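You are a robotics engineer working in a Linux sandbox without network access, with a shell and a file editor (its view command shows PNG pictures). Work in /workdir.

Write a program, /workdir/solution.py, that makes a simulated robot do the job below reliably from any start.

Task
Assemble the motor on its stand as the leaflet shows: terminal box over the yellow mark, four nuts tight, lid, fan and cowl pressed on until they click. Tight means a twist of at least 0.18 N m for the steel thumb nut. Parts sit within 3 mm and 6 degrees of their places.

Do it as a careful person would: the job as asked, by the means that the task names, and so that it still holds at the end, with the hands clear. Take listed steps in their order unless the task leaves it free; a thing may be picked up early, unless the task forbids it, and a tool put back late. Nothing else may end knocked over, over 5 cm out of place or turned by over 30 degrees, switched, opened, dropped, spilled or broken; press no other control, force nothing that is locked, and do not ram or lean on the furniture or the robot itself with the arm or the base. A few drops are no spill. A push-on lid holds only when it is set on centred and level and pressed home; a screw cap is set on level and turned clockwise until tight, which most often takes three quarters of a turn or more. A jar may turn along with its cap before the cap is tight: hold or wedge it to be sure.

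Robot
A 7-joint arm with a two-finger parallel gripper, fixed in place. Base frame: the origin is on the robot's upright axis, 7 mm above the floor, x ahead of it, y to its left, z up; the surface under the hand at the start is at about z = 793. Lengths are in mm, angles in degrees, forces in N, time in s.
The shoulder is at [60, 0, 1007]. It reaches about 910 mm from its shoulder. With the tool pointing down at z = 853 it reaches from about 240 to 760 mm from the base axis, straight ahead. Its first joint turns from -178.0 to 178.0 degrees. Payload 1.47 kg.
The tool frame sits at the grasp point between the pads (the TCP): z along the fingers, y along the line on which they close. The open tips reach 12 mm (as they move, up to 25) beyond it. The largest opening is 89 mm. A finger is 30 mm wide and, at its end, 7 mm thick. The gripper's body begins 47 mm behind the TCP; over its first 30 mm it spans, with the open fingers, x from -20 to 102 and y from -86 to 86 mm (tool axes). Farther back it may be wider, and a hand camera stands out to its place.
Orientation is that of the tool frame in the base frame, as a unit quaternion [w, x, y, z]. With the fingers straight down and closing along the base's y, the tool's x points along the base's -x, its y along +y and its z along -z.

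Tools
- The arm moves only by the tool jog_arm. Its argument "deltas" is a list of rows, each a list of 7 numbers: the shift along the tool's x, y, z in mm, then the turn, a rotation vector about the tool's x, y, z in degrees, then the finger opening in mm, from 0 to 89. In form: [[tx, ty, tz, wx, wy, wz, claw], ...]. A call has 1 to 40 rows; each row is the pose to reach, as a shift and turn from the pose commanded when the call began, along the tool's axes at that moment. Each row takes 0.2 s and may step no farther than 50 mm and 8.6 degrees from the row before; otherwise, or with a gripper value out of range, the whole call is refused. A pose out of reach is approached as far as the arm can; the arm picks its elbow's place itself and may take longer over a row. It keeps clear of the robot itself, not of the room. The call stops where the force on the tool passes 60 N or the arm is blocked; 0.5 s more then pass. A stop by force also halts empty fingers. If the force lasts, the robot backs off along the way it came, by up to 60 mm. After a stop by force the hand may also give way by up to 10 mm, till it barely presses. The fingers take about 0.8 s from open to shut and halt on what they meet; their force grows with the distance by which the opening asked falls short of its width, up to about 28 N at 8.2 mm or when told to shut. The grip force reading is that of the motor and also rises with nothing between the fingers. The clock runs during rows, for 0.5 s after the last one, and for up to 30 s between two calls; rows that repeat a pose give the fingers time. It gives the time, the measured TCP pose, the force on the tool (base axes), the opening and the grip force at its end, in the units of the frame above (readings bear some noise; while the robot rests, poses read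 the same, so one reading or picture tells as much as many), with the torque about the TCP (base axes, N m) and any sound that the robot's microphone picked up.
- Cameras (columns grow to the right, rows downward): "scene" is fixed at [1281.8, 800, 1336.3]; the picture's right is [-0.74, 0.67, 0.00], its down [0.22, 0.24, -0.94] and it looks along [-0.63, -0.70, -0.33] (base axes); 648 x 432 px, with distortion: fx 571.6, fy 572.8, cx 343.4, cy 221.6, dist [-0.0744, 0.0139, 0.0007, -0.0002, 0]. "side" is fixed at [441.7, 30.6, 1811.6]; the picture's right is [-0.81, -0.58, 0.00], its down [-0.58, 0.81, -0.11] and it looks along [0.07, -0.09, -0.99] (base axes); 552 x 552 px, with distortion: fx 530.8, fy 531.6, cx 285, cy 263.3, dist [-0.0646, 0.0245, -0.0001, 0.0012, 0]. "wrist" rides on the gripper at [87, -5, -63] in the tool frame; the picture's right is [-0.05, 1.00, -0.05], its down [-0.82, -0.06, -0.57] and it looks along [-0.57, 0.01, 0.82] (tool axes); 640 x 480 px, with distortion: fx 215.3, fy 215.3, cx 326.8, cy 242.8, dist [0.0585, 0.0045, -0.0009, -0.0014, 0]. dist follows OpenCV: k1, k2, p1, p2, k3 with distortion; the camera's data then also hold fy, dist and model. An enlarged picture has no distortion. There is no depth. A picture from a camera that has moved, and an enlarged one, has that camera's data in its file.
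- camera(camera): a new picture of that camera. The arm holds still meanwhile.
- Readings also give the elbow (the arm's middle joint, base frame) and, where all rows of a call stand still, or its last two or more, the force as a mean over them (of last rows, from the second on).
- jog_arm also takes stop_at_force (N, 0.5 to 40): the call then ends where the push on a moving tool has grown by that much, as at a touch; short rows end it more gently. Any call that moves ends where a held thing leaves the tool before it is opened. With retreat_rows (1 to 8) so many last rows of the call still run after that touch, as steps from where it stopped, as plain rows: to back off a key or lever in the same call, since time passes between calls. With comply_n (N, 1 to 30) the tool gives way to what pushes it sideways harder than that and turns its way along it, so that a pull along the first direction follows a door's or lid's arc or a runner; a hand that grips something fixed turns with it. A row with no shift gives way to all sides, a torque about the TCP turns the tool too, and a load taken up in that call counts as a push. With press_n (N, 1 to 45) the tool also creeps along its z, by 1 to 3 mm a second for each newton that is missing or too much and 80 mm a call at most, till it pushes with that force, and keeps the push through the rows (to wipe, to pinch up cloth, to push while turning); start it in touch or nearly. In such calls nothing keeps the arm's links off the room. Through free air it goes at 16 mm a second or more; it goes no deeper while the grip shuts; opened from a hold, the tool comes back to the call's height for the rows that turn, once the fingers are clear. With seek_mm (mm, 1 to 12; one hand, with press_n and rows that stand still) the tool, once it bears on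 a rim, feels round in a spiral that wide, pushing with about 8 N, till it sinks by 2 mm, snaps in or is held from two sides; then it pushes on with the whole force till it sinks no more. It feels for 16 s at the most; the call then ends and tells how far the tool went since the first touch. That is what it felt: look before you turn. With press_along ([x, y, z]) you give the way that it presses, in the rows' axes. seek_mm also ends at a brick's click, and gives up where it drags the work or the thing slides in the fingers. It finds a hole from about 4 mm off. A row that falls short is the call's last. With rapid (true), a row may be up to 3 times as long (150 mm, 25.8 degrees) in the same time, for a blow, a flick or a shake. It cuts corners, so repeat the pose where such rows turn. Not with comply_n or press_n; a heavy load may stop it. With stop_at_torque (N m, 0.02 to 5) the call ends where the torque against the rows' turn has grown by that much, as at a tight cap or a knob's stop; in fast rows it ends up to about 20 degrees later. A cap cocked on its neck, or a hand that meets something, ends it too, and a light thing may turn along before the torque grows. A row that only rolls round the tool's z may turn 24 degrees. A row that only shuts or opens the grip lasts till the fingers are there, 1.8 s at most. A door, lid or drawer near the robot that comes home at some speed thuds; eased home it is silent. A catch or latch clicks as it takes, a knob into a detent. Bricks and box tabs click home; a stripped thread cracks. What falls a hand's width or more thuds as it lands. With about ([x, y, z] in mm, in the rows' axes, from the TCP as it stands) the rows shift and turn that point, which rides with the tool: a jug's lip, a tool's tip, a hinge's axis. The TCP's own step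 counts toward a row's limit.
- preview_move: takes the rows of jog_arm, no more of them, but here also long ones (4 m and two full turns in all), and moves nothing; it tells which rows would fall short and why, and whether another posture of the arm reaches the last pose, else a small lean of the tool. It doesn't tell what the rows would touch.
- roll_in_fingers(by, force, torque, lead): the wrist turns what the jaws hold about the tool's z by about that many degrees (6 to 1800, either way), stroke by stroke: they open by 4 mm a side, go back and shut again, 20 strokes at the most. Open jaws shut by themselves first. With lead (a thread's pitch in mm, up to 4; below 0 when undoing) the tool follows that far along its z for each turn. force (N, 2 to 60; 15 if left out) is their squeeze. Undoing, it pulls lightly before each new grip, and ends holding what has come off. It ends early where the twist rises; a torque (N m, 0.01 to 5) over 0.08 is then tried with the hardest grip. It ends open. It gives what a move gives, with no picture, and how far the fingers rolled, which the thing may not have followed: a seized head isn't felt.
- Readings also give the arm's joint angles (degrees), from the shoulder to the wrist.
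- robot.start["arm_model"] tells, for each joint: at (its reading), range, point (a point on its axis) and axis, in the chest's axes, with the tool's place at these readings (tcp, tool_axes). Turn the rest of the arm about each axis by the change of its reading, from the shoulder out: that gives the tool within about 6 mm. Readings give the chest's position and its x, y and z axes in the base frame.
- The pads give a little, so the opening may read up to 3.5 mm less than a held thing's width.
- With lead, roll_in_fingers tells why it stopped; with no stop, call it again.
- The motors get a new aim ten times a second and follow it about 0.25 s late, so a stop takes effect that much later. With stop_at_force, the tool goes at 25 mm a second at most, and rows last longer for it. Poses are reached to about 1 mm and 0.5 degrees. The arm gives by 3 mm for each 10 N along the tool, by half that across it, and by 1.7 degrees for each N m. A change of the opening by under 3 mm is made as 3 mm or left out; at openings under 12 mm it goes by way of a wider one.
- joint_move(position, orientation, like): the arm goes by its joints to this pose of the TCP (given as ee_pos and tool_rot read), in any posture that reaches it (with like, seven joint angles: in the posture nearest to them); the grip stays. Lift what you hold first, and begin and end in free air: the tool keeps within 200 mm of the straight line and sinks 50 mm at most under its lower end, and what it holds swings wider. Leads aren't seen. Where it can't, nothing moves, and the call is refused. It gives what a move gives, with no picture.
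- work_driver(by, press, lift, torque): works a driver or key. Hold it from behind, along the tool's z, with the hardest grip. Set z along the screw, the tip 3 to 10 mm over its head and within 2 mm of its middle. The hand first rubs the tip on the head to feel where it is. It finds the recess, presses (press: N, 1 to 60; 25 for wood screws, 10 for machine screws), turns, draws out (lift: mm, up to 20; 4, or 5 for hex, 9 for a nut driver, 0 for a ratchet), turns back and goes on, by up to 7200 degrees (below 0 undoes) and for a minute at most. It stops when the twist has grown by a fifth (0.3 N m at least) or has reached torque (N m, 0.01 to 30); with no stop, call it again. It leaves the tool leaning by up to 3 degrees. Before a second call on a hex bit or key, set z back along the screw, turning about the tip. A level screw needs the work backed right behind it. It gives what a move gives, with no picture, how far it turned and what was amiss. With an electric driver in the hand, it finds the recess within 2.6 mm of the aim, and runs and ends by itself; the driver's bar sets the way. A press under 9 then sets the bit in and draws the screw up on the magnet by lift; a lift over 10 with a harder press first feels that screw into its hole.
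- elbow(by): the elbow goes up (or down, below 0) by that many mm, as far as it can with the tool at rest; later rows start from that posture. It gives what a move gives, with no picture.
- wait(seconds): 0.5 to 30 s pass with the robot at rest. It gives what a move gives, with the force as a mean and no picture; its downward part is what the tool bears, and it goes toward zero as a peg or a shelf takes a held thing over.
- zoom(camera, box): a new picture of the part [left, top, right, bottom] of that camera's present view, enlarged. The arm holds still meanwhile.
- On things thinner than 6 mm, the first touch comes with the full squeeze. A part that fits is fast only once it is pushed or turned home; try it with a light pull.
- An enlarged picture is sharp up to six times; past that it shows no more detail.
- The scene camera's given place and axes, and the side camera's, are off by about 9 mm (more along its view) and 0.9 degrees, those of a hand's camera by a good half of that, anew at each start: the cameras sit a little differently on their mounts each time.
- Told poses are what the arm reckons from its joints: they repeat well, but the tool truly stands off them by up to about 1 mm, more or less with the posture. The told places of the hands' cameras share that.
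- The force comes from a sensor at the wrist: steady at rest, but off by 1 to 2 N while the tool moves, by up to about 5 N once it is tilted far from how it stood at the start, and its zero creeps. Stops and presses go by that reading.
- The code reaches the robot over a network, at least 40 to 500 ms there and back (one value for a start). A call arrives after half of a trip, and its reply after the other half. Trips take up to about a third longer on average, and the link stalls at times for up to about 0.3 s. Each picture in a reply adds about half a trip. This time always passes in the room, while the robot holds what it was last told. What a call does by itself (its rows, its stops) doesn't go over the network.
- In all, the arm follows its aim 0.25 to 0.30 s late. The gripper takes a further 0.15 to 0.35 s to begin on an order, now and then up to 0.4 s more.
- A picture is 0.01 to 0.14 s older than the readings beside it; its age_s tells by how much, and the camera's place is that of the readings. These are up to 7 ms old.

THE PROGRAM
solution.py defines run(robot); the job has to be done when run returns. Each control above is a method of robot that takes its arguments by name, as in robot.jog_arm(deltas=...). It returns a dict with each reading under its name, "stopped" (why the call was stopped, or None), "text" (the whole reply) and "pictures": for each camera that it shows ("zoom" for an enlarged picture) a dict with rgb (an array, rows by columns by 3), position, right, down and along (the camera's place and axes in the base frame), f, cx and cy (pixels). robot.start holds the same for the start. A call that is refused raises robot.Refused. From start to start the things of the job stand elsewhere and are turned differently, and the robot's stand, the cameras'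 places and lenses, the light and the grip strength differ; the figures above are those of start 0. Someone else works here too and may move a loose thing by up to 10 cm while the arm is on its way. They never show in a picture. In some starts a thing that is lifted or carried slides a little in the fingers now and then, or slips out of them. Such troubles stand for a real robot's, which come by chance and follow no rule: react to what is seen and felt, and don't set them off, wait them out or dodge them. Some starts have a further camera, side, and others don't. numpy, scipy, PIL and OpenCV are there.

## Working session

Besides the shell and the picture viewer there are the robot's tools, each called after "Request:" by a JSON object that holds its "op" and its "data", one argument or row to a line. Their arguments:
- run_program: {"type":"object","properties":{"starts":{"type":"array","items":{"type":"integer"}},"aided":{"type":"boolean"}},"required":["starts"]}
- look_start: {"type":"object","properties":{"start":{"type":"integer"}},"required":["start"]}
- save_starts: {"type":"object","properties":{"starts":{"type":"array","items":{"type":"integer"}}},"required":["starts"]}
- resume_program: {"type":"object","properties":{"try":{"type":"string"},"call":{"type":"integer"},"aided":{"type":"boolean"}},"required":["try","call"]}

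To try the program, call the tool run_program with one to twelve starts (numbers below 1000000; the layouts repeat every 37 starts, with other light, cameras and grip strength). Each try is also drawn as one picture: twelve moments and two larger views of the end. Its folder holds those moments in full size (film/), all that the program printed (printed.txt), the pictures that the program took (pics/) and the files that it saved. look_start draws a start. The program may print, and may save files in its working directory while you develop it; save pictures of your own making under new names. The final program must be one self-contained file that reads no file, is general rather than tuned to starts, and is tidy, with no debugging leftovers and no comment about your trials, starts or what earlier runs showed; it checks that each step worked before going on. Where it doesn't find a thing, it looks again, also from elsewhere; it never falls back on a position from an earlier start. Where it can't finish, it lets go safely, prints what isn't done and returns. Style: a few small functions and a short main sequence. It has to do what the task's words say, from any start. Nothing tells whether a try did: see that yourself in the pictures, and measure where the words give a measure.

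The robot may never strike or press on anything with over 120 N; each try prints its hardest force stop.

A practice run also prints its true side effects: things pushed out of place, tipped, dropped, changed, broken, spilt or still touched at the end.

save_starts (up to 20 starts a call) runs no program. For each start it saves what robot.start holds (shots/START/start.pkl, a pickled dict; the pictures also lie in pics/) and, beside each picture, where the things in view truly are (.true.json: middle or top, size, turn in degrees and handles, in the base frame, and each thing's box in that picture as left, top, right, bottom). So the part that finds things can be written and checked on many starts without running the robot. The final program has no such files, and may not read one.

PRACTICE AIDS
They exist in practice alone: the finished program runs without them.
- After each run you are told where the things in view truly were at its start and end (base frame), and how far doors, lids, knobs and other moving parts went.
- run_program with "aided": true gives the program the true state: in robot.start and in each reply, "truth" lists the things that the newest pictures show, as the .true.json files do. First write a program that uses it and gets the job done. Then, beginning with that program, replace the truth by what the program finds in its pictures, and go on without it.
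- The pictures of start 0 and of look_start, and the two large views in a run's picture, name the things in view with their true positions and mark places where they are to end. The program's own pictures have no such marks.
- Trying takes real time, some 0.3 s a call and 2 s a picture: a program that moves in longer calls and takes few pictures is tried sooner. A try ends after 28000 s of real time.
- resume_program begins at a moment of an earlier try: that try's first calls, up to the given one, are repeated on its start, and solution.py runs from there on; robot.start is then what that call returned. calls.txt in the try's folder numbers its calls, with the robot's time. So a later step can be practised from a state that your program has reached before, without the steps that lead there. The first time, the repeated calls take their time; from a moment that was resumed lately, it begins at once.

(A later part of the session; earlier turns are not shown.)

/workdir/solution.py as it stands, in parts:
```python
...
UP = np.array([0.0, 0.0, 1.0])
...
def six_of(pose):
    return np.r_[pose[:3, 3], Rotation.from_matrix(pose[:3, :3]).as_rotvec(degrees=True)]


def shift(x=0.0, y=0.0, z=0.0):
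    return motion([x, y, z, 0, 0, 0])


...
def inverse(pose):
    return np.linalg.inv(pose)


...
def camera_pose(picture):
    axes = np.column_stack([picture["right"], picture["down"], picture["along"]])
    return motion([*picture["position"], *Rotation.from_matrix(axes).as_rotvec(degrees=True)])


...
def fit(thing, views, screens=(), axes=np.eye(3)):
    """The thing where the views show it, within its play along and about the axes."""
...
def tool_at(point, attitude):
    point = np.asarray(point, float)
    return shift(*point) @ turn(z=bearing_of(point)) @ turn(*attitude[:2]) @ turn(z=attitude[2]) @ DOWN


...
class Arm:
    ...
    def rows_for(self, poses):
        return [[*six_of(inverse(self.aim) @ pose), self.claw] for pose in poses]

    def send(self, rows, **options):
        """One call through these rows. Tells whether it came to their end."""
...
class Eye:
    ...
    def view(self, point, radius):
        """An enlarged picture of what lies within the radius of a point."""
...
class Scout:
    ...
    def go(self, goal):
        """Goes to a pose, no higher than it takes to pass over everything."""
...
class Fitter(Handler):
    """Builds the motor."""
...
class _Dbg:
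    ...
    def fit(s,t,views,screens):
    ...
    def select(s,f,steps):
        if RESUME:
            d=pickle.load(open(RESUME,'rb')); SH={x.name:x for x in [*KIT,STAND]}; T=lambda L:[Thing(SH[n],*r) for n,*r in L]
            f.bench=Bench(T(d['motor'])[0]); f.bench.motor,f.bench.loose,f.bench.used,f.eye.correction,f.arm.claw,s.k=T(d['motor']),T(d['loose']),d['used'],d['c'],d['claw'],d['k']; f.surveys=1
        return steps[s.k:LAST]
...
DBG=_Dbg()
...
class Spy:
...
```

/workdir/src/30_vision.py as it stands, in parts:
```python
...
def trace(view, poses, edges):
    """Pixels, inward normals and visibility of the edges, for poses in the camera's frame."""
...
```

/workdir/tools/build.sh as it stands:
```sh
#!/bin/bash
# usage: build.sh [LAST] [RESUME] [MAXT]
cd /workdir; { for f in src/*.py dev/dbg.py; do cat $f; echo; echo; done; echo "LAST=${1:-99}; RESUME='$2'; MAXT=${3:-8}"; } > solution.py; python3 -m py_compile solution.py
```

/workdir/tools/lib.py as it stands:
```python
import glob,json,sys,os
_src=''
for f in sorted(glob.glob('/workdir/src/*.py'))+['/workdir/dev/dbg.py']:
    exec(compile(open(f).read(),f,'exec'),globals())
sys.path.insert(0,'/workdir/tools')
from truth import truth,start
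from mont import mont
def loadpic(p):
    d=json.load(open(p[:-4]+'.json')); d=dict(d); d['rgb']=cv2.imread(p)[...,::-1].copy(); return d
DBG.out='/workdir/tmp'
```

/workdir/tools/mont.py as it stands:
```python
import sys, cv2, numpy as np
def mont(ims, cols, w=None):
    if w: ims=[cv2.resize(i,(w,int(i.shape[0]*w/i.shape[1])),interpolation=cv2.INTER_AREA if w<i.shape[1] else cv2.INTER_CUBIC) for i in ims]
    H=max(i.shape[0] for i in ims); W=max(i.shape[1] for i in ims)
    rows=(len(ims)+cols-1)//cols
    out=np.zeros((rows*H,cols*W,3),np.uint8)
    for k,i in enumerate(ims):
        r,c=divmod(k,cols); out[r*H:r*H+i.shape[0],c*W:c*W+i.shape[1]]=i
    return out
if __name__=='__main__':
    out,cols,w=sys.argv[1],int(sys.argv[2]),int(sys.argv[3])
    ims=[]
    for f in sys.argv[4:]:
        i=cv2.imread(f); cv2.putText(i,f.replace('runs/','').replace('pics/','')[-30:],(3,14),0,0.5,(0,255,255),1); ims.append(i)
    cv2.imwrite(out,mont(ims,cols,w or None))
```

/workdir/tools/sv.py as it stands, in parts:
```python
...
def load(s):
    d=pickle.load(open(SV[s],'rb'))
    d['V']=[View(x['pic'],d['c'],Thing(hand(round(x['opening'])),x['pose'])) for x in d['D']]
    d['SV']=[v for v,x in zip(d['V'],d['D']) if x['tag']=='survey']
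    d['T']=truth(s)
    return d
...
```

View /workdir/tmp/a.jpg

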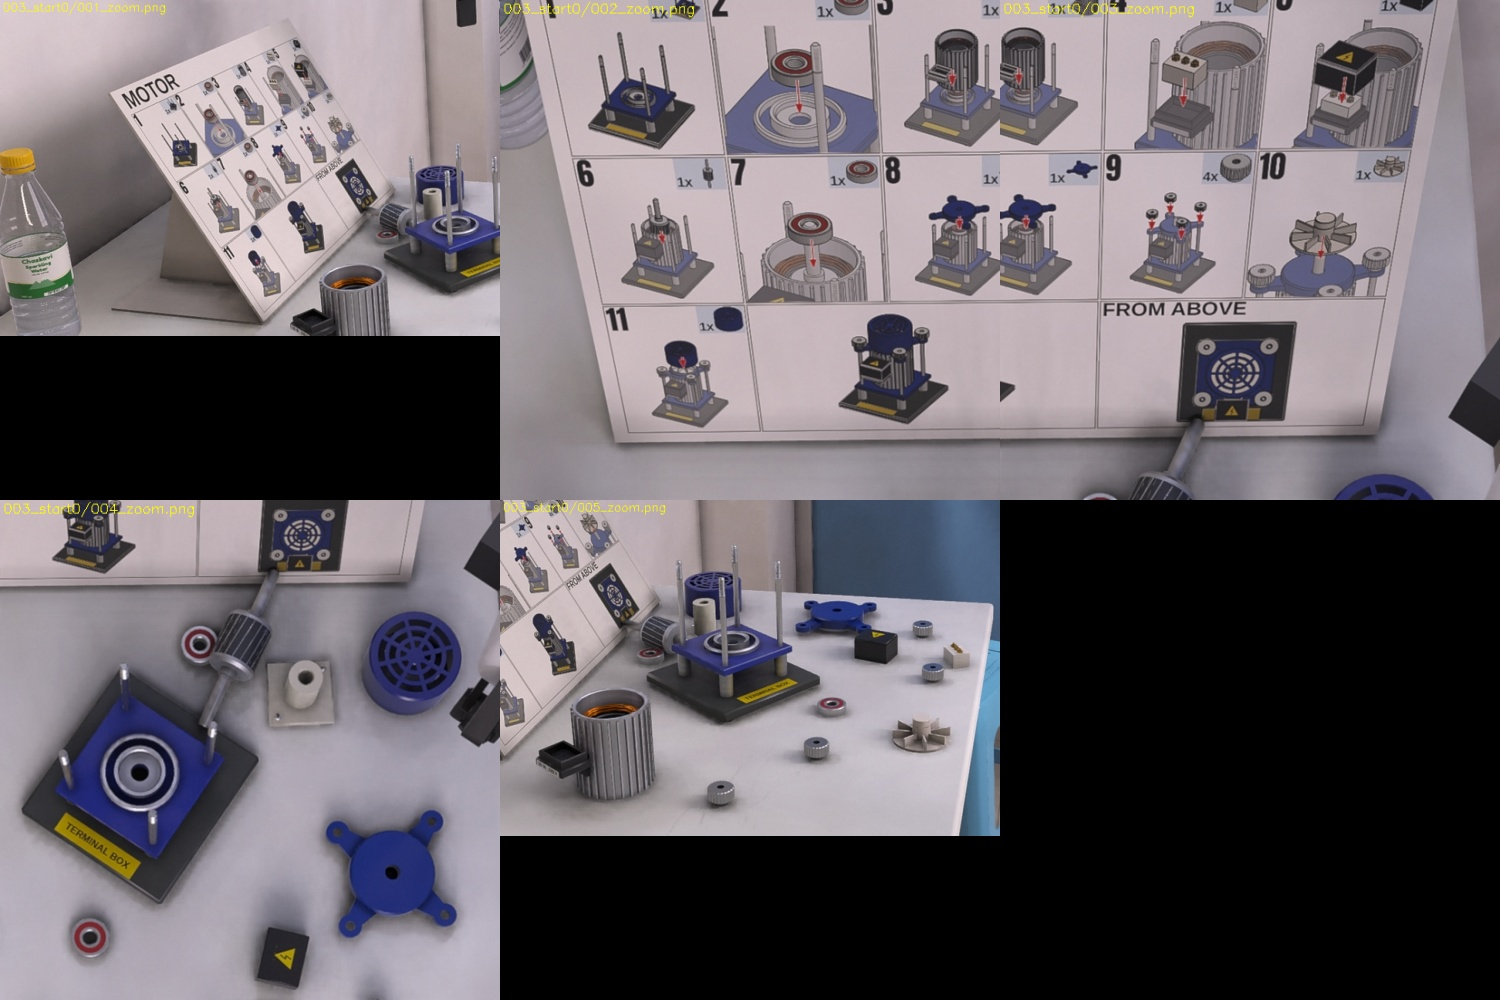

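```bash
cd /workdir && cat > tools/tr.py <<'E'
import sys,re
a,b=int(sys.argv[2]),int(sys.argv[3])
for l in open('/workdir/runs/%s/trace.txt'%sys.argv[1]):
    m=re.match(r'(\d+) ',l)
    if m and a<=int(m[1])<=b and ' zoom ' not in l:
        l=re.sub(r"'press_along': \[[^\]]*\], ",'',l); l=re.sub(r'the force on the tool changed.*','F-stop',l); l=l.replace('jog_arm ','').replace("'",'').replace('-0.0,','0,').replace('0.0,','0,').replace(', ',' ').replace('stop_at_','')
        print(l.rstrip()[:230])
E
for s in 26 25; do sed -n '/STEP 4/,$p' runs/019_start$s/log.txt | grep -v "bench\|fit0" | cut -c1-170 | head -75; done; python3 tools/tr.py 019_start26 104 122
```

```text
[67] STEP 4 install ['terminal board'] sim 146 real 235
[69] sits? terminal board [ 120.5  -150.73  -94.04] tilt 0.0 yaw 19.9 score 0.78
[69] PLAN seat on stator terminal board w 28 tilt 0 cost 5.4 r378 att [ -0.   0. -69.] bend 36 -> r524 att [ -0.   0. -73.] bend 58
[75] took terminal board opening 28.0 off [-1.09  0.07 -0.25  0.11  0.02  0.71]
[78] slid [ 0.02  1.12 -0.98  1.29 -0.01 -0.01] opening 28.0
[79] base moved [-0.57 -0.01  0.    0.    0.   -0.39]
[81] gap 3.7 [-2.5  0.3  0.4]
[82]    ! jog_arm {'the tool went since the first touch': '[-1.5, 1.7, -0.2]'}
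[82] sought, gap -1.1 [-1.55 -1.15  7.56] [ 1.41  1.79 -1.08 -0.45  0.16 -0.76]
[85] sits? terminal board [-1.33  0.13 -0.04] tilt 0.1 yaw -0.2 score 0.72
[85] sits? terminal board [-1.33  0.13 -0.04] tilt 0.1 yaw -0.2 score 0.72
[85] STEP 5 install ['terminal box lid'] sim 200 real 291
[87] sits? terminal box lid [129.79 190.38 -94.56] tilt 0.0 yaw -64.6 score 0.77
[87] PLAN seat on stator terminal box lid w 40.3 tilt 0 cost 2.4 r512 att [-0. -0. 68.] bend 43 -> r524 att [  0.  -0. 107.] bend 58
[93] took terminal box lid opening 40.0 off [ 0.45 -0.25 -0.37 -0.1   0.06 -0.04]
[96] slid [-0.07  0.05 -0.24  0.26 -0.01 -0.03] opening 40.0
[97] base moved [-0.1   0.3   0.    0.    0.   -0.97]
[99] gap 4.7 [ 0.1 -0.6  1. ]
[100]    ! jog_arm {'the tool went since the first touch': '[0.3, -1.0, 0.1]', 'stopped in row 3': 'it sank and bears again, or is held from two sides; the commanded pose
[100] sought, gap 1.2 [ 0.22 -1.96  7.89] [ 0.82  0.4   1.15  0.53 -0.57  2.  ]
[103] sits? terminal box lid [ 0.89 -0.19  0.07] tilt 1.2 yaw 0.8 score 0.42
[103] sits? terminal box lid [ 0.89 -0.19  0.07] tilt 1.2 yaw 0.8 score 0.42
[109] pressed 20 [-1.81 -3.3  16.33] 144.78376136946622 None
[110] pressed 32 [-3.4  -2.1  28.92] 143.08376136946617 None
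[111] pressed 45 [-5.86 -0.4  41.33] 140.38376136946624 None
[112] pressed 45 [-8.25  1.09 42.44] 135.08376136946617 None
[113] TROUBLE step 5 call 113: the terminal box lid does not click <install press_home> 
[114] STEP 5 install ['terminal box lid'] sim 281 real 385
[120] sits? terminal box lid [ 0.23  0.24 -0.02] tilt 0.8 yaw -0.5 score 0.58
[127] pressed 20 [-2.35 -2.21 15.96] 146.6837613694662 None
[128]    ! jog_arm {'heard': 'snap'}
[128] pressed 32 [-6.79 -1.33 28.03] 141.38376136946624 snap
[129] STEP 6 install ['rotor'] sim 314 real 413
[135] ends [0.35, -0.09]
[135] sits? rotor [ -21.54 -246.39   -3.5 ] tilt 90.0 yaw 0.0 score 0.53
[135] PLAN seat on stand rotor none
[135] sits? rotor [-211.27  318.34   12.99] tilt 90.0 yaw 0.0 score 0.53
[135] PLAN seat on rotor holder rotor w 37 tilt 55 cost 12.6 r471 att [ 27. -22.  50.] bend 31 -> r570 att [  36.  -42. -139.] bend 39
[141] took rotor opening 37.2 off [-0.28 -0.33 -0.25  0.12  0.1  -0.19]
[145] slid [-0.09 -0.22 -0.18 -0.25  0.2   0.  ] opening 37.2
[146] base moved [ 0.18  1.36  0.    0.   -0.   -0.03]
[148] gap 0.6 [-0.1 -0.9 -3.2]
[151] sits? rotor [-0.58 -0.42  0.01] tilt 0.9 yaw -0.0 score 0.63
[151] sits? rotor [-0.58 -0.42  0.01] tilt 0.9 yaw -0.0 score 0.63
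[157] ends [0.5, 0.12]
[157] PLAN seat on stand rotor w 9.6 tilt 0 cost 0.2 r580 att [ 0. -0. 10.] bend 64 -> r544 att [ -0.   0. -22.] bend 63
[163] took rotor opening 9.6 off [-0.28  0.24  0.36 -0.01  0.21 -0.04]
[166] slid [ 0.03 -0.26  0.16 -0.1   0.06 -0.  ] opening 9.6
[167] base moved [-0.01  0.37  0.   -0.    0.    0.05]
[169] gap 37.6 [ 0.2  0.  -4.3]
[170]    ! jog_arm {'the tool went since the first touch': '[-3.4, -2.0, 0.0]'}
[170] sought, gap -0.6 [ 0.2  -0.11  3.13] [-1.96  1.81 -0.62 -0.29 -0.32  0.74]
[173] sits? rotor [ 0.   -0.23  0.12] tilt 0.1 yaw 0.0 score 0.26
[173] sits? rotor [ 0.   -0.23  0.12] tilt 0.1 yaw 0.0 score 0.26
[173] STEP 7 install ['ball bearing'] sim 427 real 535
[175] sits? ball bearing [-156.46   86.93 -116.57] tilt 0.0 yaw 0.0 score 0.83
[175] PLAN seat on rotor ball bearing w 30 tilt 0 cost 3.6 r382 att [-0. -0. 13.] bend 35 -> r544 att [ -0.   0. -52.] bend 62
[181] took ball bearing opening 30.0 off [-0.45  0.11  0.29  0.16 -0.   -0.03]
[184] slid [-0.15  0.11 -0.61  0.05 -0.01  0.  ] opening 30.0
[185] base moved [0.49 0.08 0.   0.   0.   0.  ]
[187] gap 40.8 [-0.4 -0.1  0.4]
[188]    ! jog_arm {'the tool went since the first touch': '[-1.1, 2.2, -3.1]'}
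[188] sought, gap 37.7 [-1.13 -1.18  7.61] [-3.04  0.99 37.72  0.21 -0.03 -1.34]
[190] slid [-0.16  0.07 -0.72 -1.23  0.33 -0.  ] opening 30.0
[191] base moved [-0.4   0.58  0.    0.    0.    0.  ]
[193] gap 37.7 [-0.2  0.1 -2. ]
[194]    ! jog_arm {'the tool went since the first touch': '[-2.2, 1.8, -1.1]'}
[194] sought, gap 36.7 [-0.75 -0.9   3.75] [-3.01 -0.37 36.72  0.17 -0.14 -1.  ]
[196] slid [-0.37 -0.2  -0.27 -2.28  0.61 -0.01] opening 30.0
[197] base moved [0.15 0.4  0.   0.   0.   0.  ]
[199] gap 36.7 [-0.6  0.2 -2. ]
[200]    ! jog_arm {'the tool went since the first touch': '[0.8, 2.1, -0.9]'}
[200] sought, gap 35.7 [-1.04 -0.85  3.73] [-2.16  2.08 35.72 -0.17  0.24 -0.66]
[200] TROUBLE step 7 call 200: the ball bearing does not go onto its seat <install put_on insert> 
[202]    ! jog_arm {'stops so far': '1, the hardest at 69 N', 'stopped in row 20': 'the force on the tool passed its limit at 69 N (the readings are from after the stop);
[67] STEP 4 install ['terminal board'] sim 165 real 249
[69] sits? terminal board [  64.11 -199.34  -93.99] tilt 0.0 yaw 78.5 score 0.77
[69] PLAN seat on stator terminal board w 28 tilt 0 cost 5.0 r317 att [ -0.   0. -58.] bend 37 -> r453 att [-0. -0. 21.] bend 55
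[75] took terminal board opening 27.9 off [ 0.01 -0.19  0.16  0.17 -0.27 -0.07]
[78] slid [-0.13  2.19 -1.41 -0.23 -0.03  0.  ] opening 27.9
[79] base moved [-0.27 -0.06  0.    0.    0.    2.25]
[81] gap 5.7 [-0.1 -0.4  0.6]
[82]    ! jog_arm {'the tool went since the first touch': '[1.1, -4.0, -7.1]', 'stopped in row 3': 'it sank and bears again, or is held from two sides; the commanded pose
[82] sought, gap -1.6 [-0.16 -0.7   6.44] [-2.18  2.47 -1.62 -0.35 -0.32  0.41]
[85] sits? terminal board [ 2.26 -0.33  0.22] tilt 0.4 yaw 0.3 score 0.69
[85] sits? terminal board [ 2.26 -0.33  0.22] tilt 0.4 yaw 0.3 score 0.69
[85] STEP 5 install ['terminal box lid'] sim 211 real 290
[87] sits? terminal box lid [-244.09  -24.52  -94.48] tilt 0.0 yaw -106.7 score 0.80
[87] PLAN seat on stator terminal box lid w 40.3 tilt 0 cost 3.7 r404 att [   0.    0. -117.] bend 38 -> r451 att [-0. -0. 23.] bend 56
[93] took terminal box lid opening 40.1 off [-0.59  0.18  0.03  0.03  0.11 -0.15]
[96] slid [ 0.02 -0.2   0.08 -0.41  0.03  0.02] opening 40.1
[97] base moved [ 0.26 -0.42  0.    0.    0.    1.9 ]
[99] gap 0.7 [-0.8 -1.7  3.9]
[102] sits? terminal box lid [-0.21 -0.03  0.15] tilt 0.4 yaw -0.2 score 0.88
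[102] sits? terminal box lid [-0.21 -0.03  0.15] tilt 0.4 yaw -0.2 score 0.88
[109] pressed 20 [-1.66 -3.13 16.63] 144.83535096657727 None
[110]    ! jog_arm {'heard': 'snap'}
[110] pressed 32 [-1.64 -4.01 29.72] 143.73535096657724 snap
[111] STEP 6 install ['rotor'] sim 274 real 348
[117] ends [0.31, -0.02]
[117] sits? rotor [-53.25 140.13  -3.41] tilt 90.0 yaw -0.0 score 0.53
[117] PLAN seat on stand rotor none
[117] sits? rotor [ 10.36 231.05  13.17] tilt 90.0 yaw 0.0 score 0.53
[117] PLAN seat on rotor holder rotor w 37 tilt 45 cost 12.6 r644 att [ 44.  11. 104.] bend 93 -> r594 att [ 42.  15. -70.] bend 95
[123] took rotor opening 37.1 off [ 0.02 -1.17 -0.46 -1.67 -0.03  1.59]
[127] slid [ 2.12 -0.17 -0.09 -0.1  -1.46  0.06] opening 37.1
[128] base moved [-0.17  0.83  0.   -0.   -0.   -0.03]
[130] gap 0.9 [-1.5 -0.8 -2.4]
[133] sits? rotor [-0.17 -0.05  0.68] tilt 0.4 yaw 0.0 score 0.56
[133] sits? rotor [-0.17 -0.05  0.68] tilt 0.4 yaw 0.0 score 0.56
[139] ends [0.44, 0.03]
[139] PLAN seat on stand rotor w 9.6 tilt 0 cost 0.1 r590 att [-0.  0. 19.] bend 66 -> r506 att [ -0.   0. -12.] bend 62
[145] took rotor opening 9.5 off [ 0.1   0.07 -0.23 -0.04  0.07  0.39]
[148] slid [-0.48 -0.26 -0.27 -0.35  0.02  0.  ] opening 9.5
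[149] base moved [-0.47 -0.01 -0.   -0.    0.    0.11]
[151] gap 0.4 [0.5 0.  0. ]
[154] sits? rotor [ 0.18 -0.16 -0.09] tilt 0.3 yaw -0.0 score 0.30
[154] sits? rotor [ 0.18 -0.16 -0.09] tilt 0.3 yaw -0.0 score 0.30
[154] STEP 7 install ['ball bearing'] sim 374 real 438
[156] sits? ball bearing [ 360.87  100.7  -116.52] tilt 0.0 yaw -0.0 score 0.81
[156] PLAN seat on rotor ball bearing w 30 tilt 0 cost 3.6 r608 att [-0. -0.  7.] bend 53 -> r506 att [ -0.   0. -42.] bend 60
[162] took ball bearing opening 29.2 off [-0.6   0.14  0.    0.18 -0.14  0.23]
[165] slid [ 0.06 -0.06 -0.17  0.08  0.03  0.  ] opening 29.2
[166] base moved [-0.58 -0.4   0.    0.    0.    0.  ]
[168] gap -0.4 [-0.6 -0.8  3.6]
[171] sits? ball bearing [-0.04 -0.07 -0.  ] tilt 0.1 yaw -0.0 score 0.00
[173] TROUBLE step 7 call 173: the ball bearing is not on its seat <install put_on> 
[174] STEP 7 install ['ball bearing'] sim 425 real 487
[243] TROUBLE step 7 call 243: no ball bearing is to be seen <install locate> 
[244] STEP 7 install ['ball bearing'] sim 553 real 586
[294] TROUBLE step 7 call 294: it found no way there; nothing moved <install locate survey look go settle g call _answer> 
[295] STEP 7 install ['ball bearing'] sim 647 real 653
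[297] TROUBLE step 7 call 297: it found no way there; nothing moved <install locate survey look go settle g call _answer> 
[297] END
104 {n: 27 d: [-4.5 -0.4 0.1 0.5 0.9 157.6 0.0]} -> 260.0 [240.3 495.8 978.7] F [-0.3 -0.1 0.3] [0.05 -0.04 0.02] o 0.0 19.3 [79 11 -10 102 2 68 48] {}
105 {n: 6 d: [0.6 0.3 -10 0.1 -0.1 24.3 0.0]} -> 261.8 [240.5 495.2 988.9] F [-0.11 -0.14 0.13] [0.06 0 0.01] o 0.0 19.2 [80 10 -11 101 2 69 72] {}
107 {n: 2 d: [0.5 1.1 -0.2 -0.2 0.1 -0.8 0.0]} -> 263.1 [241.9 494.5 988.7] F [-0.4 -0.1 0.2] [0.04 -0.05 0.01] o 0.0 19.3 [80 11 -11 100 2 69 71] {}
108 {force: 4 n: 28 d: [-1.0 0.1 55.6 0.3 0 -0.4 0.0]} -> 269.0 [241.1 494.1 940.4] F [0.2 -0.2 0.7] [0.03 0.04 0.01] o 0.0 18.0 [79 12 -10 107 3 61 70] {stopped in row 27: "F-stop
109 {press_n: 20 comply_n: 2 n: 8 d: [0 0 0 0 0 0 0.0]} -> 271.2 [239.8 495.3 939.1] F [-1.81 -3.3 16.33] [-0.02 0.03 -0.07] o 0.0 18.0 [80 12 -10 108 2 60 71] {}
110 {press_n: 32 comply_n: 2 n: 8 d: [0 0 0 0 0 0 0.0]} -> 273.5 [235.8 495.6 937.4] F [-3.4 -2.1 28.92] [0.05 -0.16 0.01] o 0.0 17.9 [80 11 -10 109 2 59 72] {}
111 {press_n: 45 comply_n: 2 n: 8 d: [0 0 0 0 0 0 0.0]} -> 275.7 [227.5 496.9 934.7] F [-5.86 -0.4 41.33] [0.03 -0.61 0.0] o 0.0 18.4 [82 10 -10 111 -3 56 77] {}
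112 {press_n: 45 comply_n: 2 n: 8 d: [0 0 0 0 0 0 0.0]} -> 277.9 [214.1 494.4 929.4] F [-8.25 1.09 42.44] [0.05 -0.77 0.07] o 0.0 18.1 [84 8 -9 115 -8 53 83] {}
113 {n: 5 d: [0 0 -55.0 0 0 0 0.0]} -> 279.6 [209.2 482.2 951.7] F [-0.3 -0.5 -0.2] [0.09 -0.03 0.02] o 0.0 19.0 [84 7 -8 112 -7 60 82] {}
114 {n: 5 d: [0 0 -55.0 0 0 0 0.0]} -> 281.2 [202.4 482.6 1005.7] F [-0.8 -0.4 0.1] [0.08 -0.1 0.02] o 0.0 19.1 [84 4 -7 106 -7 69 82] {}
115 {n: 18 d: [39.9 41.4 -110.5 14.5 6.9 -71.5 89.0]} -> 286.5 [225.3 441.2 1121.3] F [-0.36 -0.22 0.45] [0.01 -0.04 -0.01] o 88.8 0.0 [84 -14 -12 110 -4 68 3] {}
117 {n: 8 d: [-17.6 -56.3 66.6 -19.7 0.1 -2.6 89.0]} -> 289.7 [172.8 461.2 1052.2] F [-0.15 0.12 0.31] [0.03 -0.01 0.01] o 88.8 0.0 [84 -9 2 117 -26 64 26] {}
119 {n: 11 d: [-5.3 105.9 40.1 39.5 -0.1 5.2 89.0]} -> 292.7 [278.9 422.1 1050.3] F [-0.14 -0.27 0.25] [0.05 0 0.0] o 88.8 0.0 [81 -10 -27 117 21 63 -24] {}
121 {n: 3 d: [11.2 -14.9 -40 0 0 0 0.0]} -> 294.9 [278.7 421.8 1094.0] F [-0.5 0.1 0.4] [-0.02 -0.07 -0.02] o 0.0 19.4 [80 -10 -26 111 20 70 -21] {}
122 joint_move {position: [279.0026098684251 421.7881769943679 1094.2529909044272] orientation: [-0.21598280132458397 0.8012198791200749 0.5579741013386557 0.007939588787697786] like: [62.56057053758546 0 0 110 0 70 -24.4590122994
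```

```bash
cd /workdir && rm -f tmp/a.jpg && grep "fit0[45]" runs/019_start26/log.txt | tail -16 | cut -c1-120; python3 tools/tr.py 019_start26 186 195; python3 tools/mont.py tmp/a.jpg 4 380 runs/019_start26/fit/*_c{78,79,103,120,167,173,184,185}.jpg
```

```text
[159] fit040 rotor [424.08 452.32 799.6 ] yaw 90.7 tilt 0.2 score 0.74 see
[163] fit041 rotor [424.07 451.96 799.6 ] yaw 90.7 tilt 0.2 score 0.66 take
[163] fit042 rotor [424.09 451.78 799.33] yaw 90.7 tilt 0.2 score 0.65 take
[166] fit043 rotor [294.85 490.98 931.29] yaw 72.6 tilt 0.3 score 0.48 check_load
[167] fit044 stand [295.54 490.69 794.32] yaw -92.4 tilt 0.0 score 0.47 see
[173] fit045 rotor [295.31 490.7  816.44] yaw 72.6 tilt 0.1 score 0.26 see
[177] fit046 ball bearing [165.54 367.01 794.23] yaw 12.3 tilt 0.0 score 0.86 see
[181] fit047 ball bearing [165.89 366.75 794.23] yaw 12.3 tilt 0.0 score 0.82 take
[181] fit048 ball bearing [165.9  367.2  794.61] yaw 12.3 tilt 0.2 score 0.82 take
[184] fit049 ball bearing [296.5  490.46 974.7 ] yaw -62.3 tilt 0.4 score 0.83 check_load
[185] fit050 rotor [295.61 491.18 816.32] yaw 72.6 tilt 0.0 score 0.23 see
[190] fit051 ball bearing [294.44 491.14 968.69] yaw -61.1 tilt 1.2 score 0.81 check_load
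[191] fit052 rotor [294.93 490.98 816.32] yaw 72.6 tilt 0.0 score 0.15 see
[196] fit053 ball bearing [294.65 492.04 970.94] yaw -61.6 tilt 2.4 score 0.82 check_load
[197] fit054 rotor [295.28 491.44 816.32] yaw 72.6 tilt 0.0 score 0.17 see
186 {n: 2 d: [0.1 -0.6 0 0 0 0 0.0]} -> 454.1 [296.1 491.6 1002.9] F [-0.6 -0.1 -0.3] [0.04 -0.06 0.02] o 30.0 23.5 [75 14 -12 94 3 72 50] {}
187 {force: 5 n: 34 d: [0 -0.2 66.5 0 0 0 0.0]} -> 457.8 [296.0 491.5 979.8] F [-0.4 -0.1 0.4] [-0.01 0 0.02] o 30.0 23.6 [74 14 -11 97 3 69 50] {stopped in row 16: "F-stop
188 {press_n: 8 seek_mm: 3 n: 3 d: [0 0 0 0 0 0 0.0]} -> 475.1 [295.4 494.5 976.7] F [-1.13 -1.18 7.61] [-0.08 0 -0.01] o 30.0 23.7 [73 15 -9 97 2 68 52] {the tool went since the first touch: [-1.1 2.2 -3.1]}
189 {n: 4 d: [0.1 3.2 -26.3 0 -0.2 -1.3 0.0]} -> 476.5 [294.5 491.1 997.2] F [-0.7 -0.1 -3.9] [0.1 -0.05 0.01] o 30.0 23.8 [72 14 -8 95 2 72 49] {}
192 {n: 2 d: [1.5 0.1 -5.8 0.1 0.1 1.3 0.0]} -> 478.1 [296.3 491.6 1002.9] F [-0.9 -0.1 -4.4] [0.07 0.03 0.0] o 30.0 23.8 [72 14 -9 94 2 73 50] {}
193 {force: 5 n: 34 d: [0 -0.1 66.5 0 0.1 0.1 0.0]} -> 482.0 [296.2 492.0 976.7] F [-0.2 0.1 -2.0] [0.07 -0.03 0.01] o 30.0 23.7 [72 14 -8 97 2 69 50] {stopped in row 17: "F-stop
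194 {press_n: 8 seek_mm: 3 n: 3 d: [0 0 0 0 0 0 0.0]} -> 499.2 [294.2 493.9 975.7] F [-0.75 -0.9 3.75] [-0.15 0 0.02] o 30.0 23.8 [70 15 -6 97 1 68 52] {the tool went since the first touch: [-2.2 1.8 -1.1]}
195 {n: 4 d: [1.4 2.9 -27.3 0.1 -0.2 -1.0 0.0]} -> 500.7 [295.1 491.9 999.0] F [-0.6 -0.4 -3.9] [0.13 -0.04 0.0] o 30.0 24.2 [70 14 -6 94 2 72 50] {}
```

View /workdir/tmp/a.jpg

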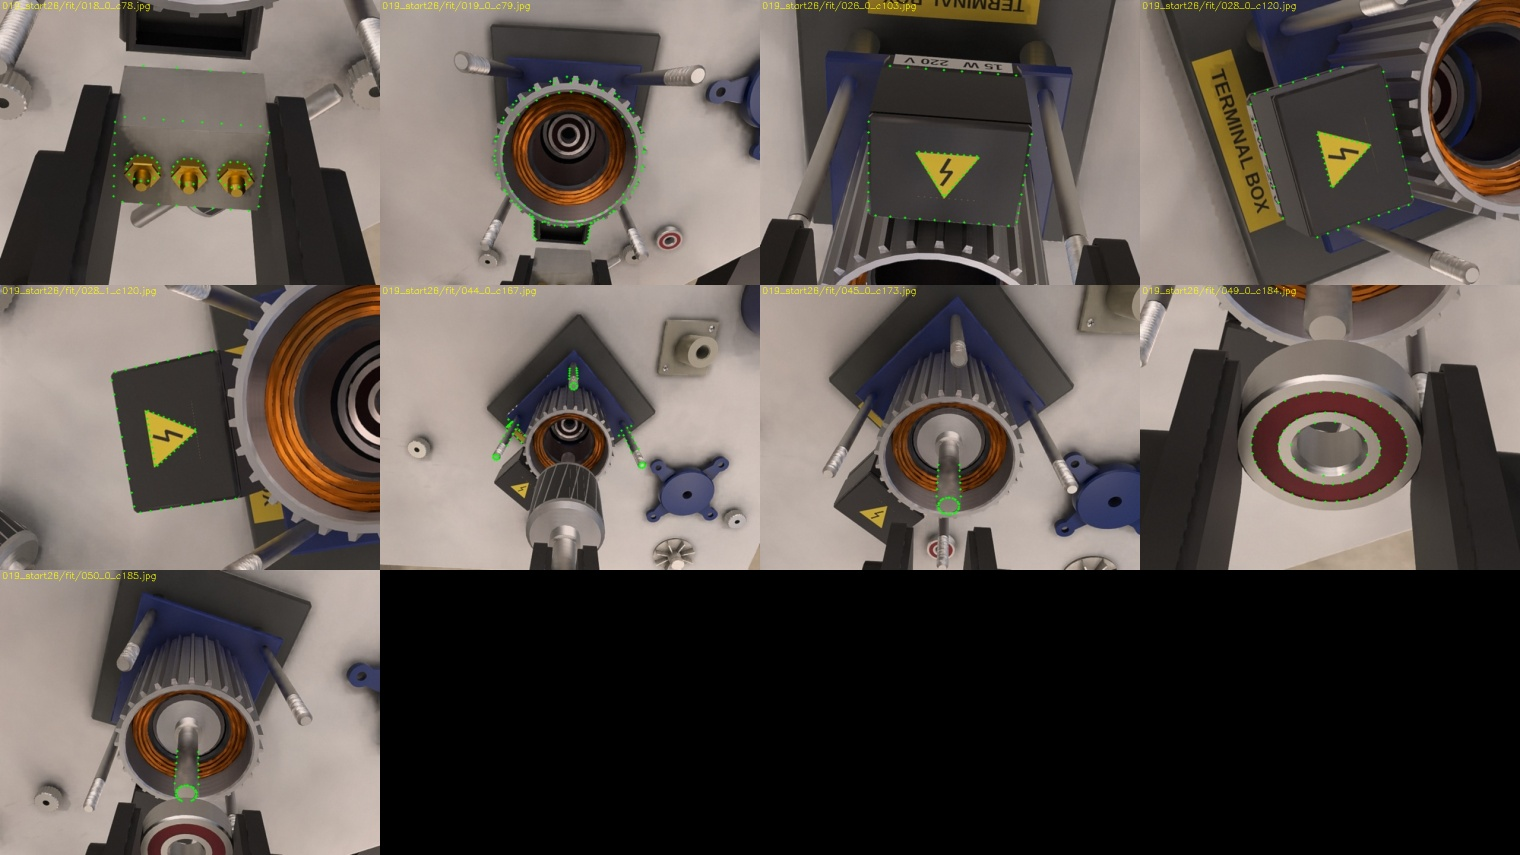

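```bash
cd /workdir && rm -f tmp/a.jpg; python3 tools/mont.py tmp/a.jpg 3 420 runs/019_start26/fit/*_c{190,196}.jpg runs/019_start25/fit/*_c171.jpg; python3 tools/tr.py 019_start26 56 66;  python3 tools/tr.py 019_start26 164 172; python3 tools/tr.py 019_start25 292 298
```

```text
56 {force: 7 n: 25 d: [0.1 0.1 48.2 -0.1 0 -0.2 78.8]} -> 127.0 [-16.6 550.2 862.6] F [-0.6 0.3 0.9] [-0.03 -0.09 0.01] o 78.8 0.1 [92 23 7 105 -3 52 9] {}
57 {n: 3 d: [0 0 0 0 0 0 0.0]} -> 129.3 [-16.1 550.4 862.8] F [-0.34 -0.17 0.61] [0.04 -0.29 0.03] o 70.8 24.1 [92 23 7 105 -4 52 9] {}
59 {n: 5 d: [0 0 -22.0 0 0 0 0.0]} -> 131.4 [-15.8 550.2 884.5] F [-0.5 0.1 -8.6] [0.02 -0.08 0.01] o 70.8 24.3 [91 21 7 104 -3 56 9] {}
60 {n: 25 d: [-65.3 310.6 -54.5 0 0.2 93.4 0.0]} -> 137.1 [295.5 490.2 940.2] F [-0.1 0.1 -9.2] [-0.03 -0.04 0.01] o 70.8 23.4 [77 16 -14 102 4 63 64] {}
63 {n: 2 d: [0.2 -0.4 1.1 0.1 -0.1 0.1 0.0]} -> 138.7 [295.3 490.5 938.7] F [-0.5 0.1 -8.9] [0 -0.1 0.01] o 70.8 24.0 [77 16 -14 102 4 63 64] {}
64 {force: 5 n: 16 d: [0.1 -0.1 30.3 0.1 0 0.1 0.0]} -> 142.6 [296.1 491.1 910.9] F [0.2 -1.2 -4.4] [-0.09 0.04 0.02] o 70.8 24.2 [76 18 -13 104 5 58 63] {}
65 {n: 3 d: [0 0 0 0 0 0 78.8]} -> 144.6 [295.8 490.9 910.8] F [-0.17 -0.54 -1.12] [0.06 -0.02 0.01] o 78.8 0.0 [76 18 -13 104 5 58 63] {}
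66 {n: 5 d: [0 0 -55.0 0 0 0 78.8]} -> 146.2 [295.6 490.7 964.1] F [-0.2 -0.1 0.2] [0.02 -0.02 0.01] o 78.8 0.1 [76 15 -13 99 4 66 64] {}
164 {n: 5 d: [0.1 -0.1 -22.0 0 0 0 0.0]} -> 393.6 [424.0 451.8 954.6] F [-0.6 -0.2 -3.6] [0.04 -0.07 0.0] o 9.6 23.5 [64 23 -15 90 6 68 -14] {}
165 {n: 11 d: [-28.6 -132.0 -109.7 -0.1 -0.3 18.2 0.0]} -> 396.5 [294.4 491.0 1064.6] F [-0.3 0.4 -4.1] [-0.05 -0.01 0.01] o 9.6 24.0 [74 13 -11 84 3 82 20] {}
168 {n: 2 d: [0.4 0.4 0 0 -0.1 0 0.0]} -> 398.2 [295.7 491.3 1064.3] F [-0.2 0 -4.0] [0.01 -0.01 0.01] o 9.6 23.8 [74 14 -11 84 3 82 20] {}
169 {force: 5 n: 40 d: [0.3 0.1 117.5 0 -0.1 0 0.0]} -> 404.4 [295.6 491.1 987.1] F [0.2 0 -4.3] [0.02 0.06 0.01] o 9.6 23.9 [73 14 -10 97 3 70 20] {stopped in row 28: "F-stop
170 {press_n: 8 seek_mm: 3 n: 3 d: [0 0 0 0 0 0 0.0]} -> 423.9 [292.4 489.2 948.9] F [0.2 -0.11 3.13] [0.01 0.01 -0.01] o 9.6 23.5 [71 14 -7 102 2 64 20] {the tool went since the first touch: [-3.4 -2.0 0.0]}
171 {n: 3 d: [0 0 0 0 0 0 17.6]} -> 426.1 [292.9 489.1 948.9] F [-0.06 -0.27 -0.52] [0.08 0.02 0.01] o 17.2 0.1 [71 14 -7 102 2 64 20] {}
172 {n: 5 d: [0 0 -55.0 0 0 0 17.6]} -> 427.8 [289.2 488.9 999.0] F [-0.3 0.3 0.1] [-0.02 -0.02 0.01] o 17.2 0.0 [70 13 -6 96 2 72 21] {}
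293 {n: 3 d: [3.2 3.9 -11.6 0 0 0 89.0]} -> 643.7 [-117.2 465.0 1138.0] F [0.1 0 -0.6] [0.04 0.01 -0.02] o 88.7 0.1 [28 16 105 95 -39 88 36] {}
294 {n: 3 d: [0.3 0.3 -0.9 0 0 0 89.0]} -> 645.1 [-117.1 464.7 1139.0] F [0 0 -0.5] [0.02 0.01 -0.03] o 88.7 0.1 [28 16 105 95 -39 88 36] {}
295 {n: 5 d: [0 0 -55.0 0 0 0 89.0]} -> 647.3 [-131.6 448.1 1189.7] F [-0.3 0.1 -0.5] [0.01 -0.03 -0.04] o 88.7 0.1 [32 12 103 86 -35 94 33] {}
296 {n: 3 d: [0.3 0.3 -0.9 0 0 0 89.0]} -> 648.8 [-131.1 448.1 1190.6] F [0 0 -0.3] [0.02 0.02 -0.03] o 88.7 0.1 [32 12 103 86 -35 94 32] {}
297 {n: 3 d: [0.3 0.3 -0.9 0 0 0 89.0]} -> 650.3 [-131.2 447.9 1191.5] F [0.1 0.1 -0.3] [0 0.02 -0.03] o 88.7 0.1 [33 11 102 85 -35 95 32] {}
```

View /workdir/tmp/a.jpg

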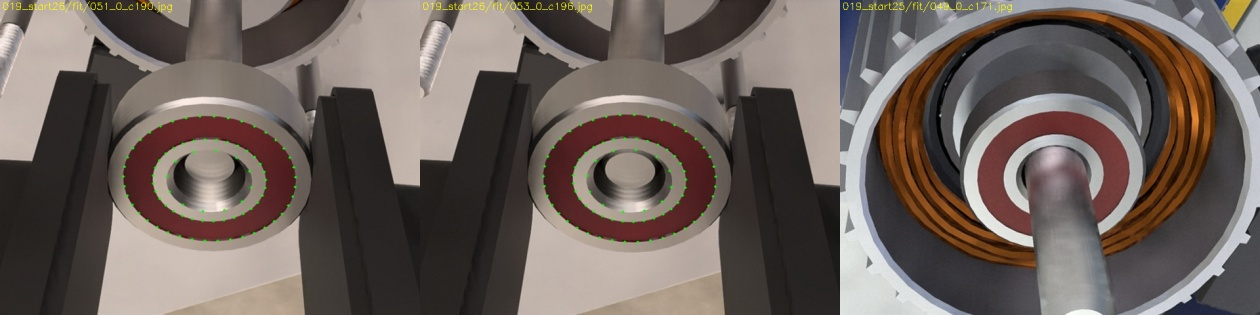

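```bash
cd /workdir && cat > tmp/n1.py <<'E'
exec(open('/workdir/tools/sv.py').read())
for s in [6,16,21]:
    d=load(s); M=[inverse(x['pose'])@camera_pose(x['pic']) for x in d['D']]
    print(np.std([six_of(inverse(M[0])@m) for m in M],axis=0), six_of(d['c']))
E
python3 tmp/n1.py; cat runs/017_start26/solution.py | tail -30; cut -c1-200 runs/017_start26/trace.txt | head -20; cat runs/019_start26/pics/184*.json
```

```text
[0.28 0.22 0.33 0.05 0.07 0.07] [-1.15  0.87 -9.33 -0.57 -0.11 -0.76]
[0.25 0.2  0.38 0.06 0.06 0.05] [ -0.92   0.52 -10.99  -0.15   0.13   0.25]
[0.3  0.35 0.44 0.06 0.05 0.04] [-5.01  2.98 -6.78 -0.24  0.25 -0.08]
        P,m=fit(sh,P,[s.eye.view(carry(P,sh.middle),sh.radius+5)],FLAT); H=inverse(a.pose)@P; print('H',six_of(DOWN@H))
        a.rise(40,20); a.grip(0); DBG.log('lifted',a.opening,a.force,a.torque)
        return H
    def inhand(s,sh,H):
        a=s.arm; P=a.pose@H; v=s.eye.view(carry(P,sh.middle),sh.radius+6)
        P2,m=fit(sh,P,[v],[3,3,3,3,3,3]); print(' slip6',six_of(inverse(P)@P2))
        P2,m=fit(sh,P,[v],[3,3,0,0,0,3]); print(' slip3',six_of(inverse(P)@P2))
    def put(s,sh,H,target,hover,h=200,force=6):
        a=s.arm; T=target@inverse(H); s.go(shift(z=hover)@T,h); s.inhand(sh,H)
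        a.feel([0,0,-hover-3],force); a.grip(0); DBG.log('put',sh.name,six_of(inverse(target)@a.pose@H),a.force,a.torque)
    def check(s,sh,target,screens=()):
        v=s.eye.view(carry(target,sh.middle),sh.radius+10,screens); P,m=fit(sh,target,[v],[2,2,2,2,2,2]); print(' check',six_of(inverse(target)@P),[(t['centre'],t['yaw'],t['tilt'],np.array(t['foot_top_z'])-s.z0) for t in DBG.truth if NAMES.get(t['name']) is sh and norm(np.array(t['centre'])-target[:3,3])<90]); return P
    def spin(s,H,yaw): return turn(z=yaw+heading((DOWN@H)[:3,0]))


def run(robot):
    s=X(robot); a=s.arm; s.T=robot.start['truth']; s.z0=795
    a.claw=0; s.go(tool_at([460,0,1050],[0,0,0]),300)
    for r in (140,170,200,230,260,290):
        out=''
        for lean in (-30,-15,0,10,20,30):
            for h in (30,130,260):
                T=tool_at([60+r,0,800+h],[0,lean,0])
                rep=robot.preview_move(deltas=a.rows_for([T])); out+='x' if rep.get('would fall short') else '.'
            out+='(%d) '%stretch_of(tool_at([60+r,0,830],[0,lean,0]))
        print(r,out)
    print(robot.preview_move(deltas=a.rows_for([tool_at([200,0,830],[0,0,0])]))['text'])
    print({k:v for k,v in robot.preview_move(deltas=a.rows_for([tool_at([400,0,830],[0,0,0])])).items()})
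    S=s.tp('motor stand'); T=min([S@turn(z=k)@shift(x=92,z=5+25)@DOWN for k in (0,180)],key=lambda T:-min(norm(np.array(t['centre'][:2])-T[:2,3]) for t in s.T))
    s.go(shift(z=40)@T,220); a.feel([0,0,-40],5); a.feel(-T[:3,0]*25,35,1); print(a.force,six_of(inverse(T)@a.pose)); a.move(T); a.rise(100); robot.camera(camera='wrist')
1 camera {'camera': 'wrist'} taken
2 jog_arm {'n': 26, 'd': [-378.7, -304.4, -27.4, 0.0, -0.0, 155.7, 0.0]} -> 6.2 [385.0, 60.4, 1095.5] F [0.2, 0.3, -0.1] [-0.04, 0.02, 0.0] o 0.0 20.0 [41, -31, -22, 122, -11, 87, -2] {}
3 jog_arm {'n': 7, 'd': [43.9, 86.7, 45.0, 0.0, -0.0, 24.3, 0.0]} -> 8.2 [460.1, -0.3, 1050.1] F [0.0, -0.1, 0.2] [0.02, 0.01, 0.0] o 0.0 19.7 [34, -18, -29, 119, -9, 77, 8] {}
4 jog_arm {'n': 29, 'd': [-168.1, -399.0, 185.6, 0.0, 0.1, 92.0, 0.0]} -> 24.4 [292.4, 399.5, 864.8] F [-0.5, 0.5, 0.0] [-0.06, -0.07, 0.01] o 0.0 19.2 [40, 7, 20, 127, -3, 46, 154] {}
5 jog_arm {'stop_at_force': 5, 'n': 21, 'd': [-0.0, 0.0, 40.0, 0.0, -0.0, -0.0, 0.0]} -> 29.2 [292.2, 398.7, 824.7] F [-0.4, -0.1, 0.2] [0.03, -0.06, 0.0] o 0.0 19.5 [40, 12, 19, 129, -6, 40, 156] {}
6 jog_arm {'stop_at_force': 35, 'n': 25, 'd': [-25.0, -0.0, -0.0, 0.0, -0.0, -0.0, 0.0]} -> 34.9 [292.7, 410.2, 824.3] F [-5.4, -28.2, 13.0] [-0.29, -0.03, 0.06] o 0.0 17.8 [45, 14, 16, 125, -6, 43, 1
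7 jog_arm {'n': 1, 'd': [25.2, 0.2, -0.1, -0.0, -0.0, 0.1, 0.0]} -> 35.7 [292.3, 398.8, 824.6] F [0.0, 0.2, 0.4] [-0.03, 0.01, 0.0] o 0.0 19.3 [44, 11, 16, 129, -5, 40, 155] {}
8 jog_arm {'n': 4, 'd': [0.0, -0.0, -100.0, 0.0, -0.0, 0.0, 0.0]} -> 37.3 [292.2, 398.5, 925.2] F [-0.1, 0.5, 0.1] [-0.07, -0.01, 0.0] o 0.0 19.3 [43, 1, 17, 123, 0, 56, 152] {}cat: 'runs/019_start26/pics/184*.json': No such file or directory
```

```bash
cd /workdir && ls runs/019_start26/*.pkl && cat > dev/exp2.py <<'E'
def run(robot):
    robot=Spy(robot); f=Fitter(robot); DBG.select(f,[]); a=f.arm; S=f.bench.motor[0]; DBG.quiet=1
    T=tool_at(S.pose[:3,3]+[0,0,190],[0,0,0]); f.go(T); rng=np.random.default_rng(1); L=[]
    for k in range(16):
        G=T@shift(*rng.uniform(-1,1,3)*(1 if k<8 else 12)); a.send(a.rows_for([G]*(1+2*(k%2))))
        v=f.eye.view(S.middle-20*UP,50); s=fit(S,[v])
        L.append(np.r_[(a.pose-G)[:3,3],(v.told-G@f.eye.mount)[:3,3],(s.pose-S.pose)[:2,3]]); print(L[-1])
    L=np.array(L); print(L.std(0)); print('true motion err',(L[:,3:5]-L[:,6:8]).std(0))
E
tools/build.sh 99 /workdir/runs/019_start26/st02_c33.pkl; cat dev/exp2.py >> solution.py
```

```text
runs/019_start26/st01_c33.pkl
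runs/019_start26/st02_c33.pkl
runs/019_start26/st03_c50.pkl
runs/019_start26/st04_c67.pkl
runs/019_start26/st05_c85.pkl
runs/019_start26/st06_c129.pkl
runs/019_start26/st07_c173.pkl
```

Request:
{"op": "resume_program", "data": {
  "try": "019_start26",
  "call": 33
}}

```text
start 26: the program ran to its end; ended at 78 s after 34 calls; force stops 0; side effects: none; picture: runs/020_start26/film.png
truly, at the start (base frame, mm): ball bearing middle [108.0, 545.0, 799.0], turned 82.0 degrees; ball bearing middle [165.0, 368.0, 799.0], turned -6.0 degrees; stator middle [-16.0, 533.0, 835.0], turned 1.0 degrees; rotor middle [98.0, 474.0, 813.0], turned 45.0 degrees; end shield middle [327.0, 313.0, 804.0], turned -41.0 degrees; terminal board middle [86.0, 379.0, 806.0], turned 108.0 degrees; steel thumb nut middle [129.0, 587.0, 803.0], turned -64.0 degrees; steel thumb nut middle [145.0, 407.0, 803.0], turned 131.0 degrees; steel thumb nut middle [54.0, 649.0, 803.0], turned 25.0 degrees; steel thumb nut middle [350.0, 232.0, 803.0], turned 104.0 degrees; terminal box lid middle [425.0, 355.0, 808.0], turned -157.0 degrees; cooling fan middle [252.0, 227.0, 807.0], turned -16.0 degrees; fan cowl middle [513.0, 429.0, 815.0], turned -167.0 degrees; motor stand middle [295.0, 491.0, 867.0], turned -92.0 degrees
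truly, at the end (base frame, mm): ball bearing middle [108.0, 545.0, 799.0], turned 82.0 degrees; ball bearing middle [165.0, 368.0, 799.0], turned -6.0 degrees; stator middle [-16.0, 533.0, 835.0], turned 1.0 degrees; rotor middle [98.0, 474.0, 813.0], turned 45.0 degrees; end shield middle [327.0, 313.0, 804.0], turned -41.0 degrees; terminal board middle [86.0, 379.0, 806.0], turned 108.0 degrees; steel thumb nut middle [129.0, 587.0, 803.0], turned -64.0 degrees; steel thumb nut middle [145.0, 407.0, 803.0], turned 131.0 degrees; steel thumb nut middle [54.0, 649.0, 803.0], turned 25.0 degrees; steel thumb nut middle [350.0, 232.0, 803.0], turned 104.0 degrees; terminal box lid middle [425.0, 355.0, 808.0], turned -157.0 degrees; cooling fan middle [252.0, 227.0, 807.0], turned -16.0 degrees; fan cowl middle [513.0, 429.0, 815.0], turned -167.0 degrees; motor stand middle [295.0, 491.0, 867.0], turned -92.0 degrees; leaflet middle [546.0, 666.0, 928.0], turned -50.0 degrees
[ 0.22 -0.52  0.17  0.93 -0.88  0.45  0.1  -0.03]
[-0.31 -0.06 -0.37 -0.1  -0.32 -0.09  0.24 -0.01]
[-0.38  0.15 -0.12 -0.17 -0.01  0.16  0.21 -0.  ]
[-0.   -0.21 -0.14  0.4  -0.67  0.04  0.32 -0.17]
[-0.33 -0.73 -0.71  0.08 -1.19 -0.53  0.35 -0.18]
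[-0.36 -0.72 -0.11 -0.15 -0.78  0.17  0.22  0.12]
[-0.37 -0.16  0.48 -0.07 -0.22  0.76  0.28  0.13]
[ 0.06  0.1  -0.05  0.46 -0.06  0.42  0.21 -0.09]
[-0.01  0.06  0.37  0.29  0.1   0.25  0.08  0.14]
[-0.5  -0.48 -0.54  0.11 -0.64 -0.26  0.29  0.02]
[-0.61 -0.32 -0.05 -0.31 -0.48  0.02  0.28  0.09]
[-0.38 -0.6  -0.2  -0.17 -0.46  0.17  0.2   0.08]
[-0.19 -0.13 -0.49 -0.19 -0.39 -0.22  0.2   0.04]
[ 0.03 -0.95 -0.05  0.04 -1.01  0.12  0.09  0.01]
[ 0.17 -0.69 -0.16  0.07 -0.75  0.32  0.06 -0.08]
[-0.59 -0.18 -0.34 -0.39 -0.34 -0.07  0.22  0.04]
[0.26 0.33 0.3  0.32 0.35 0.3  0.08 0.1 ]
true motion err [0.36 0.32]
```

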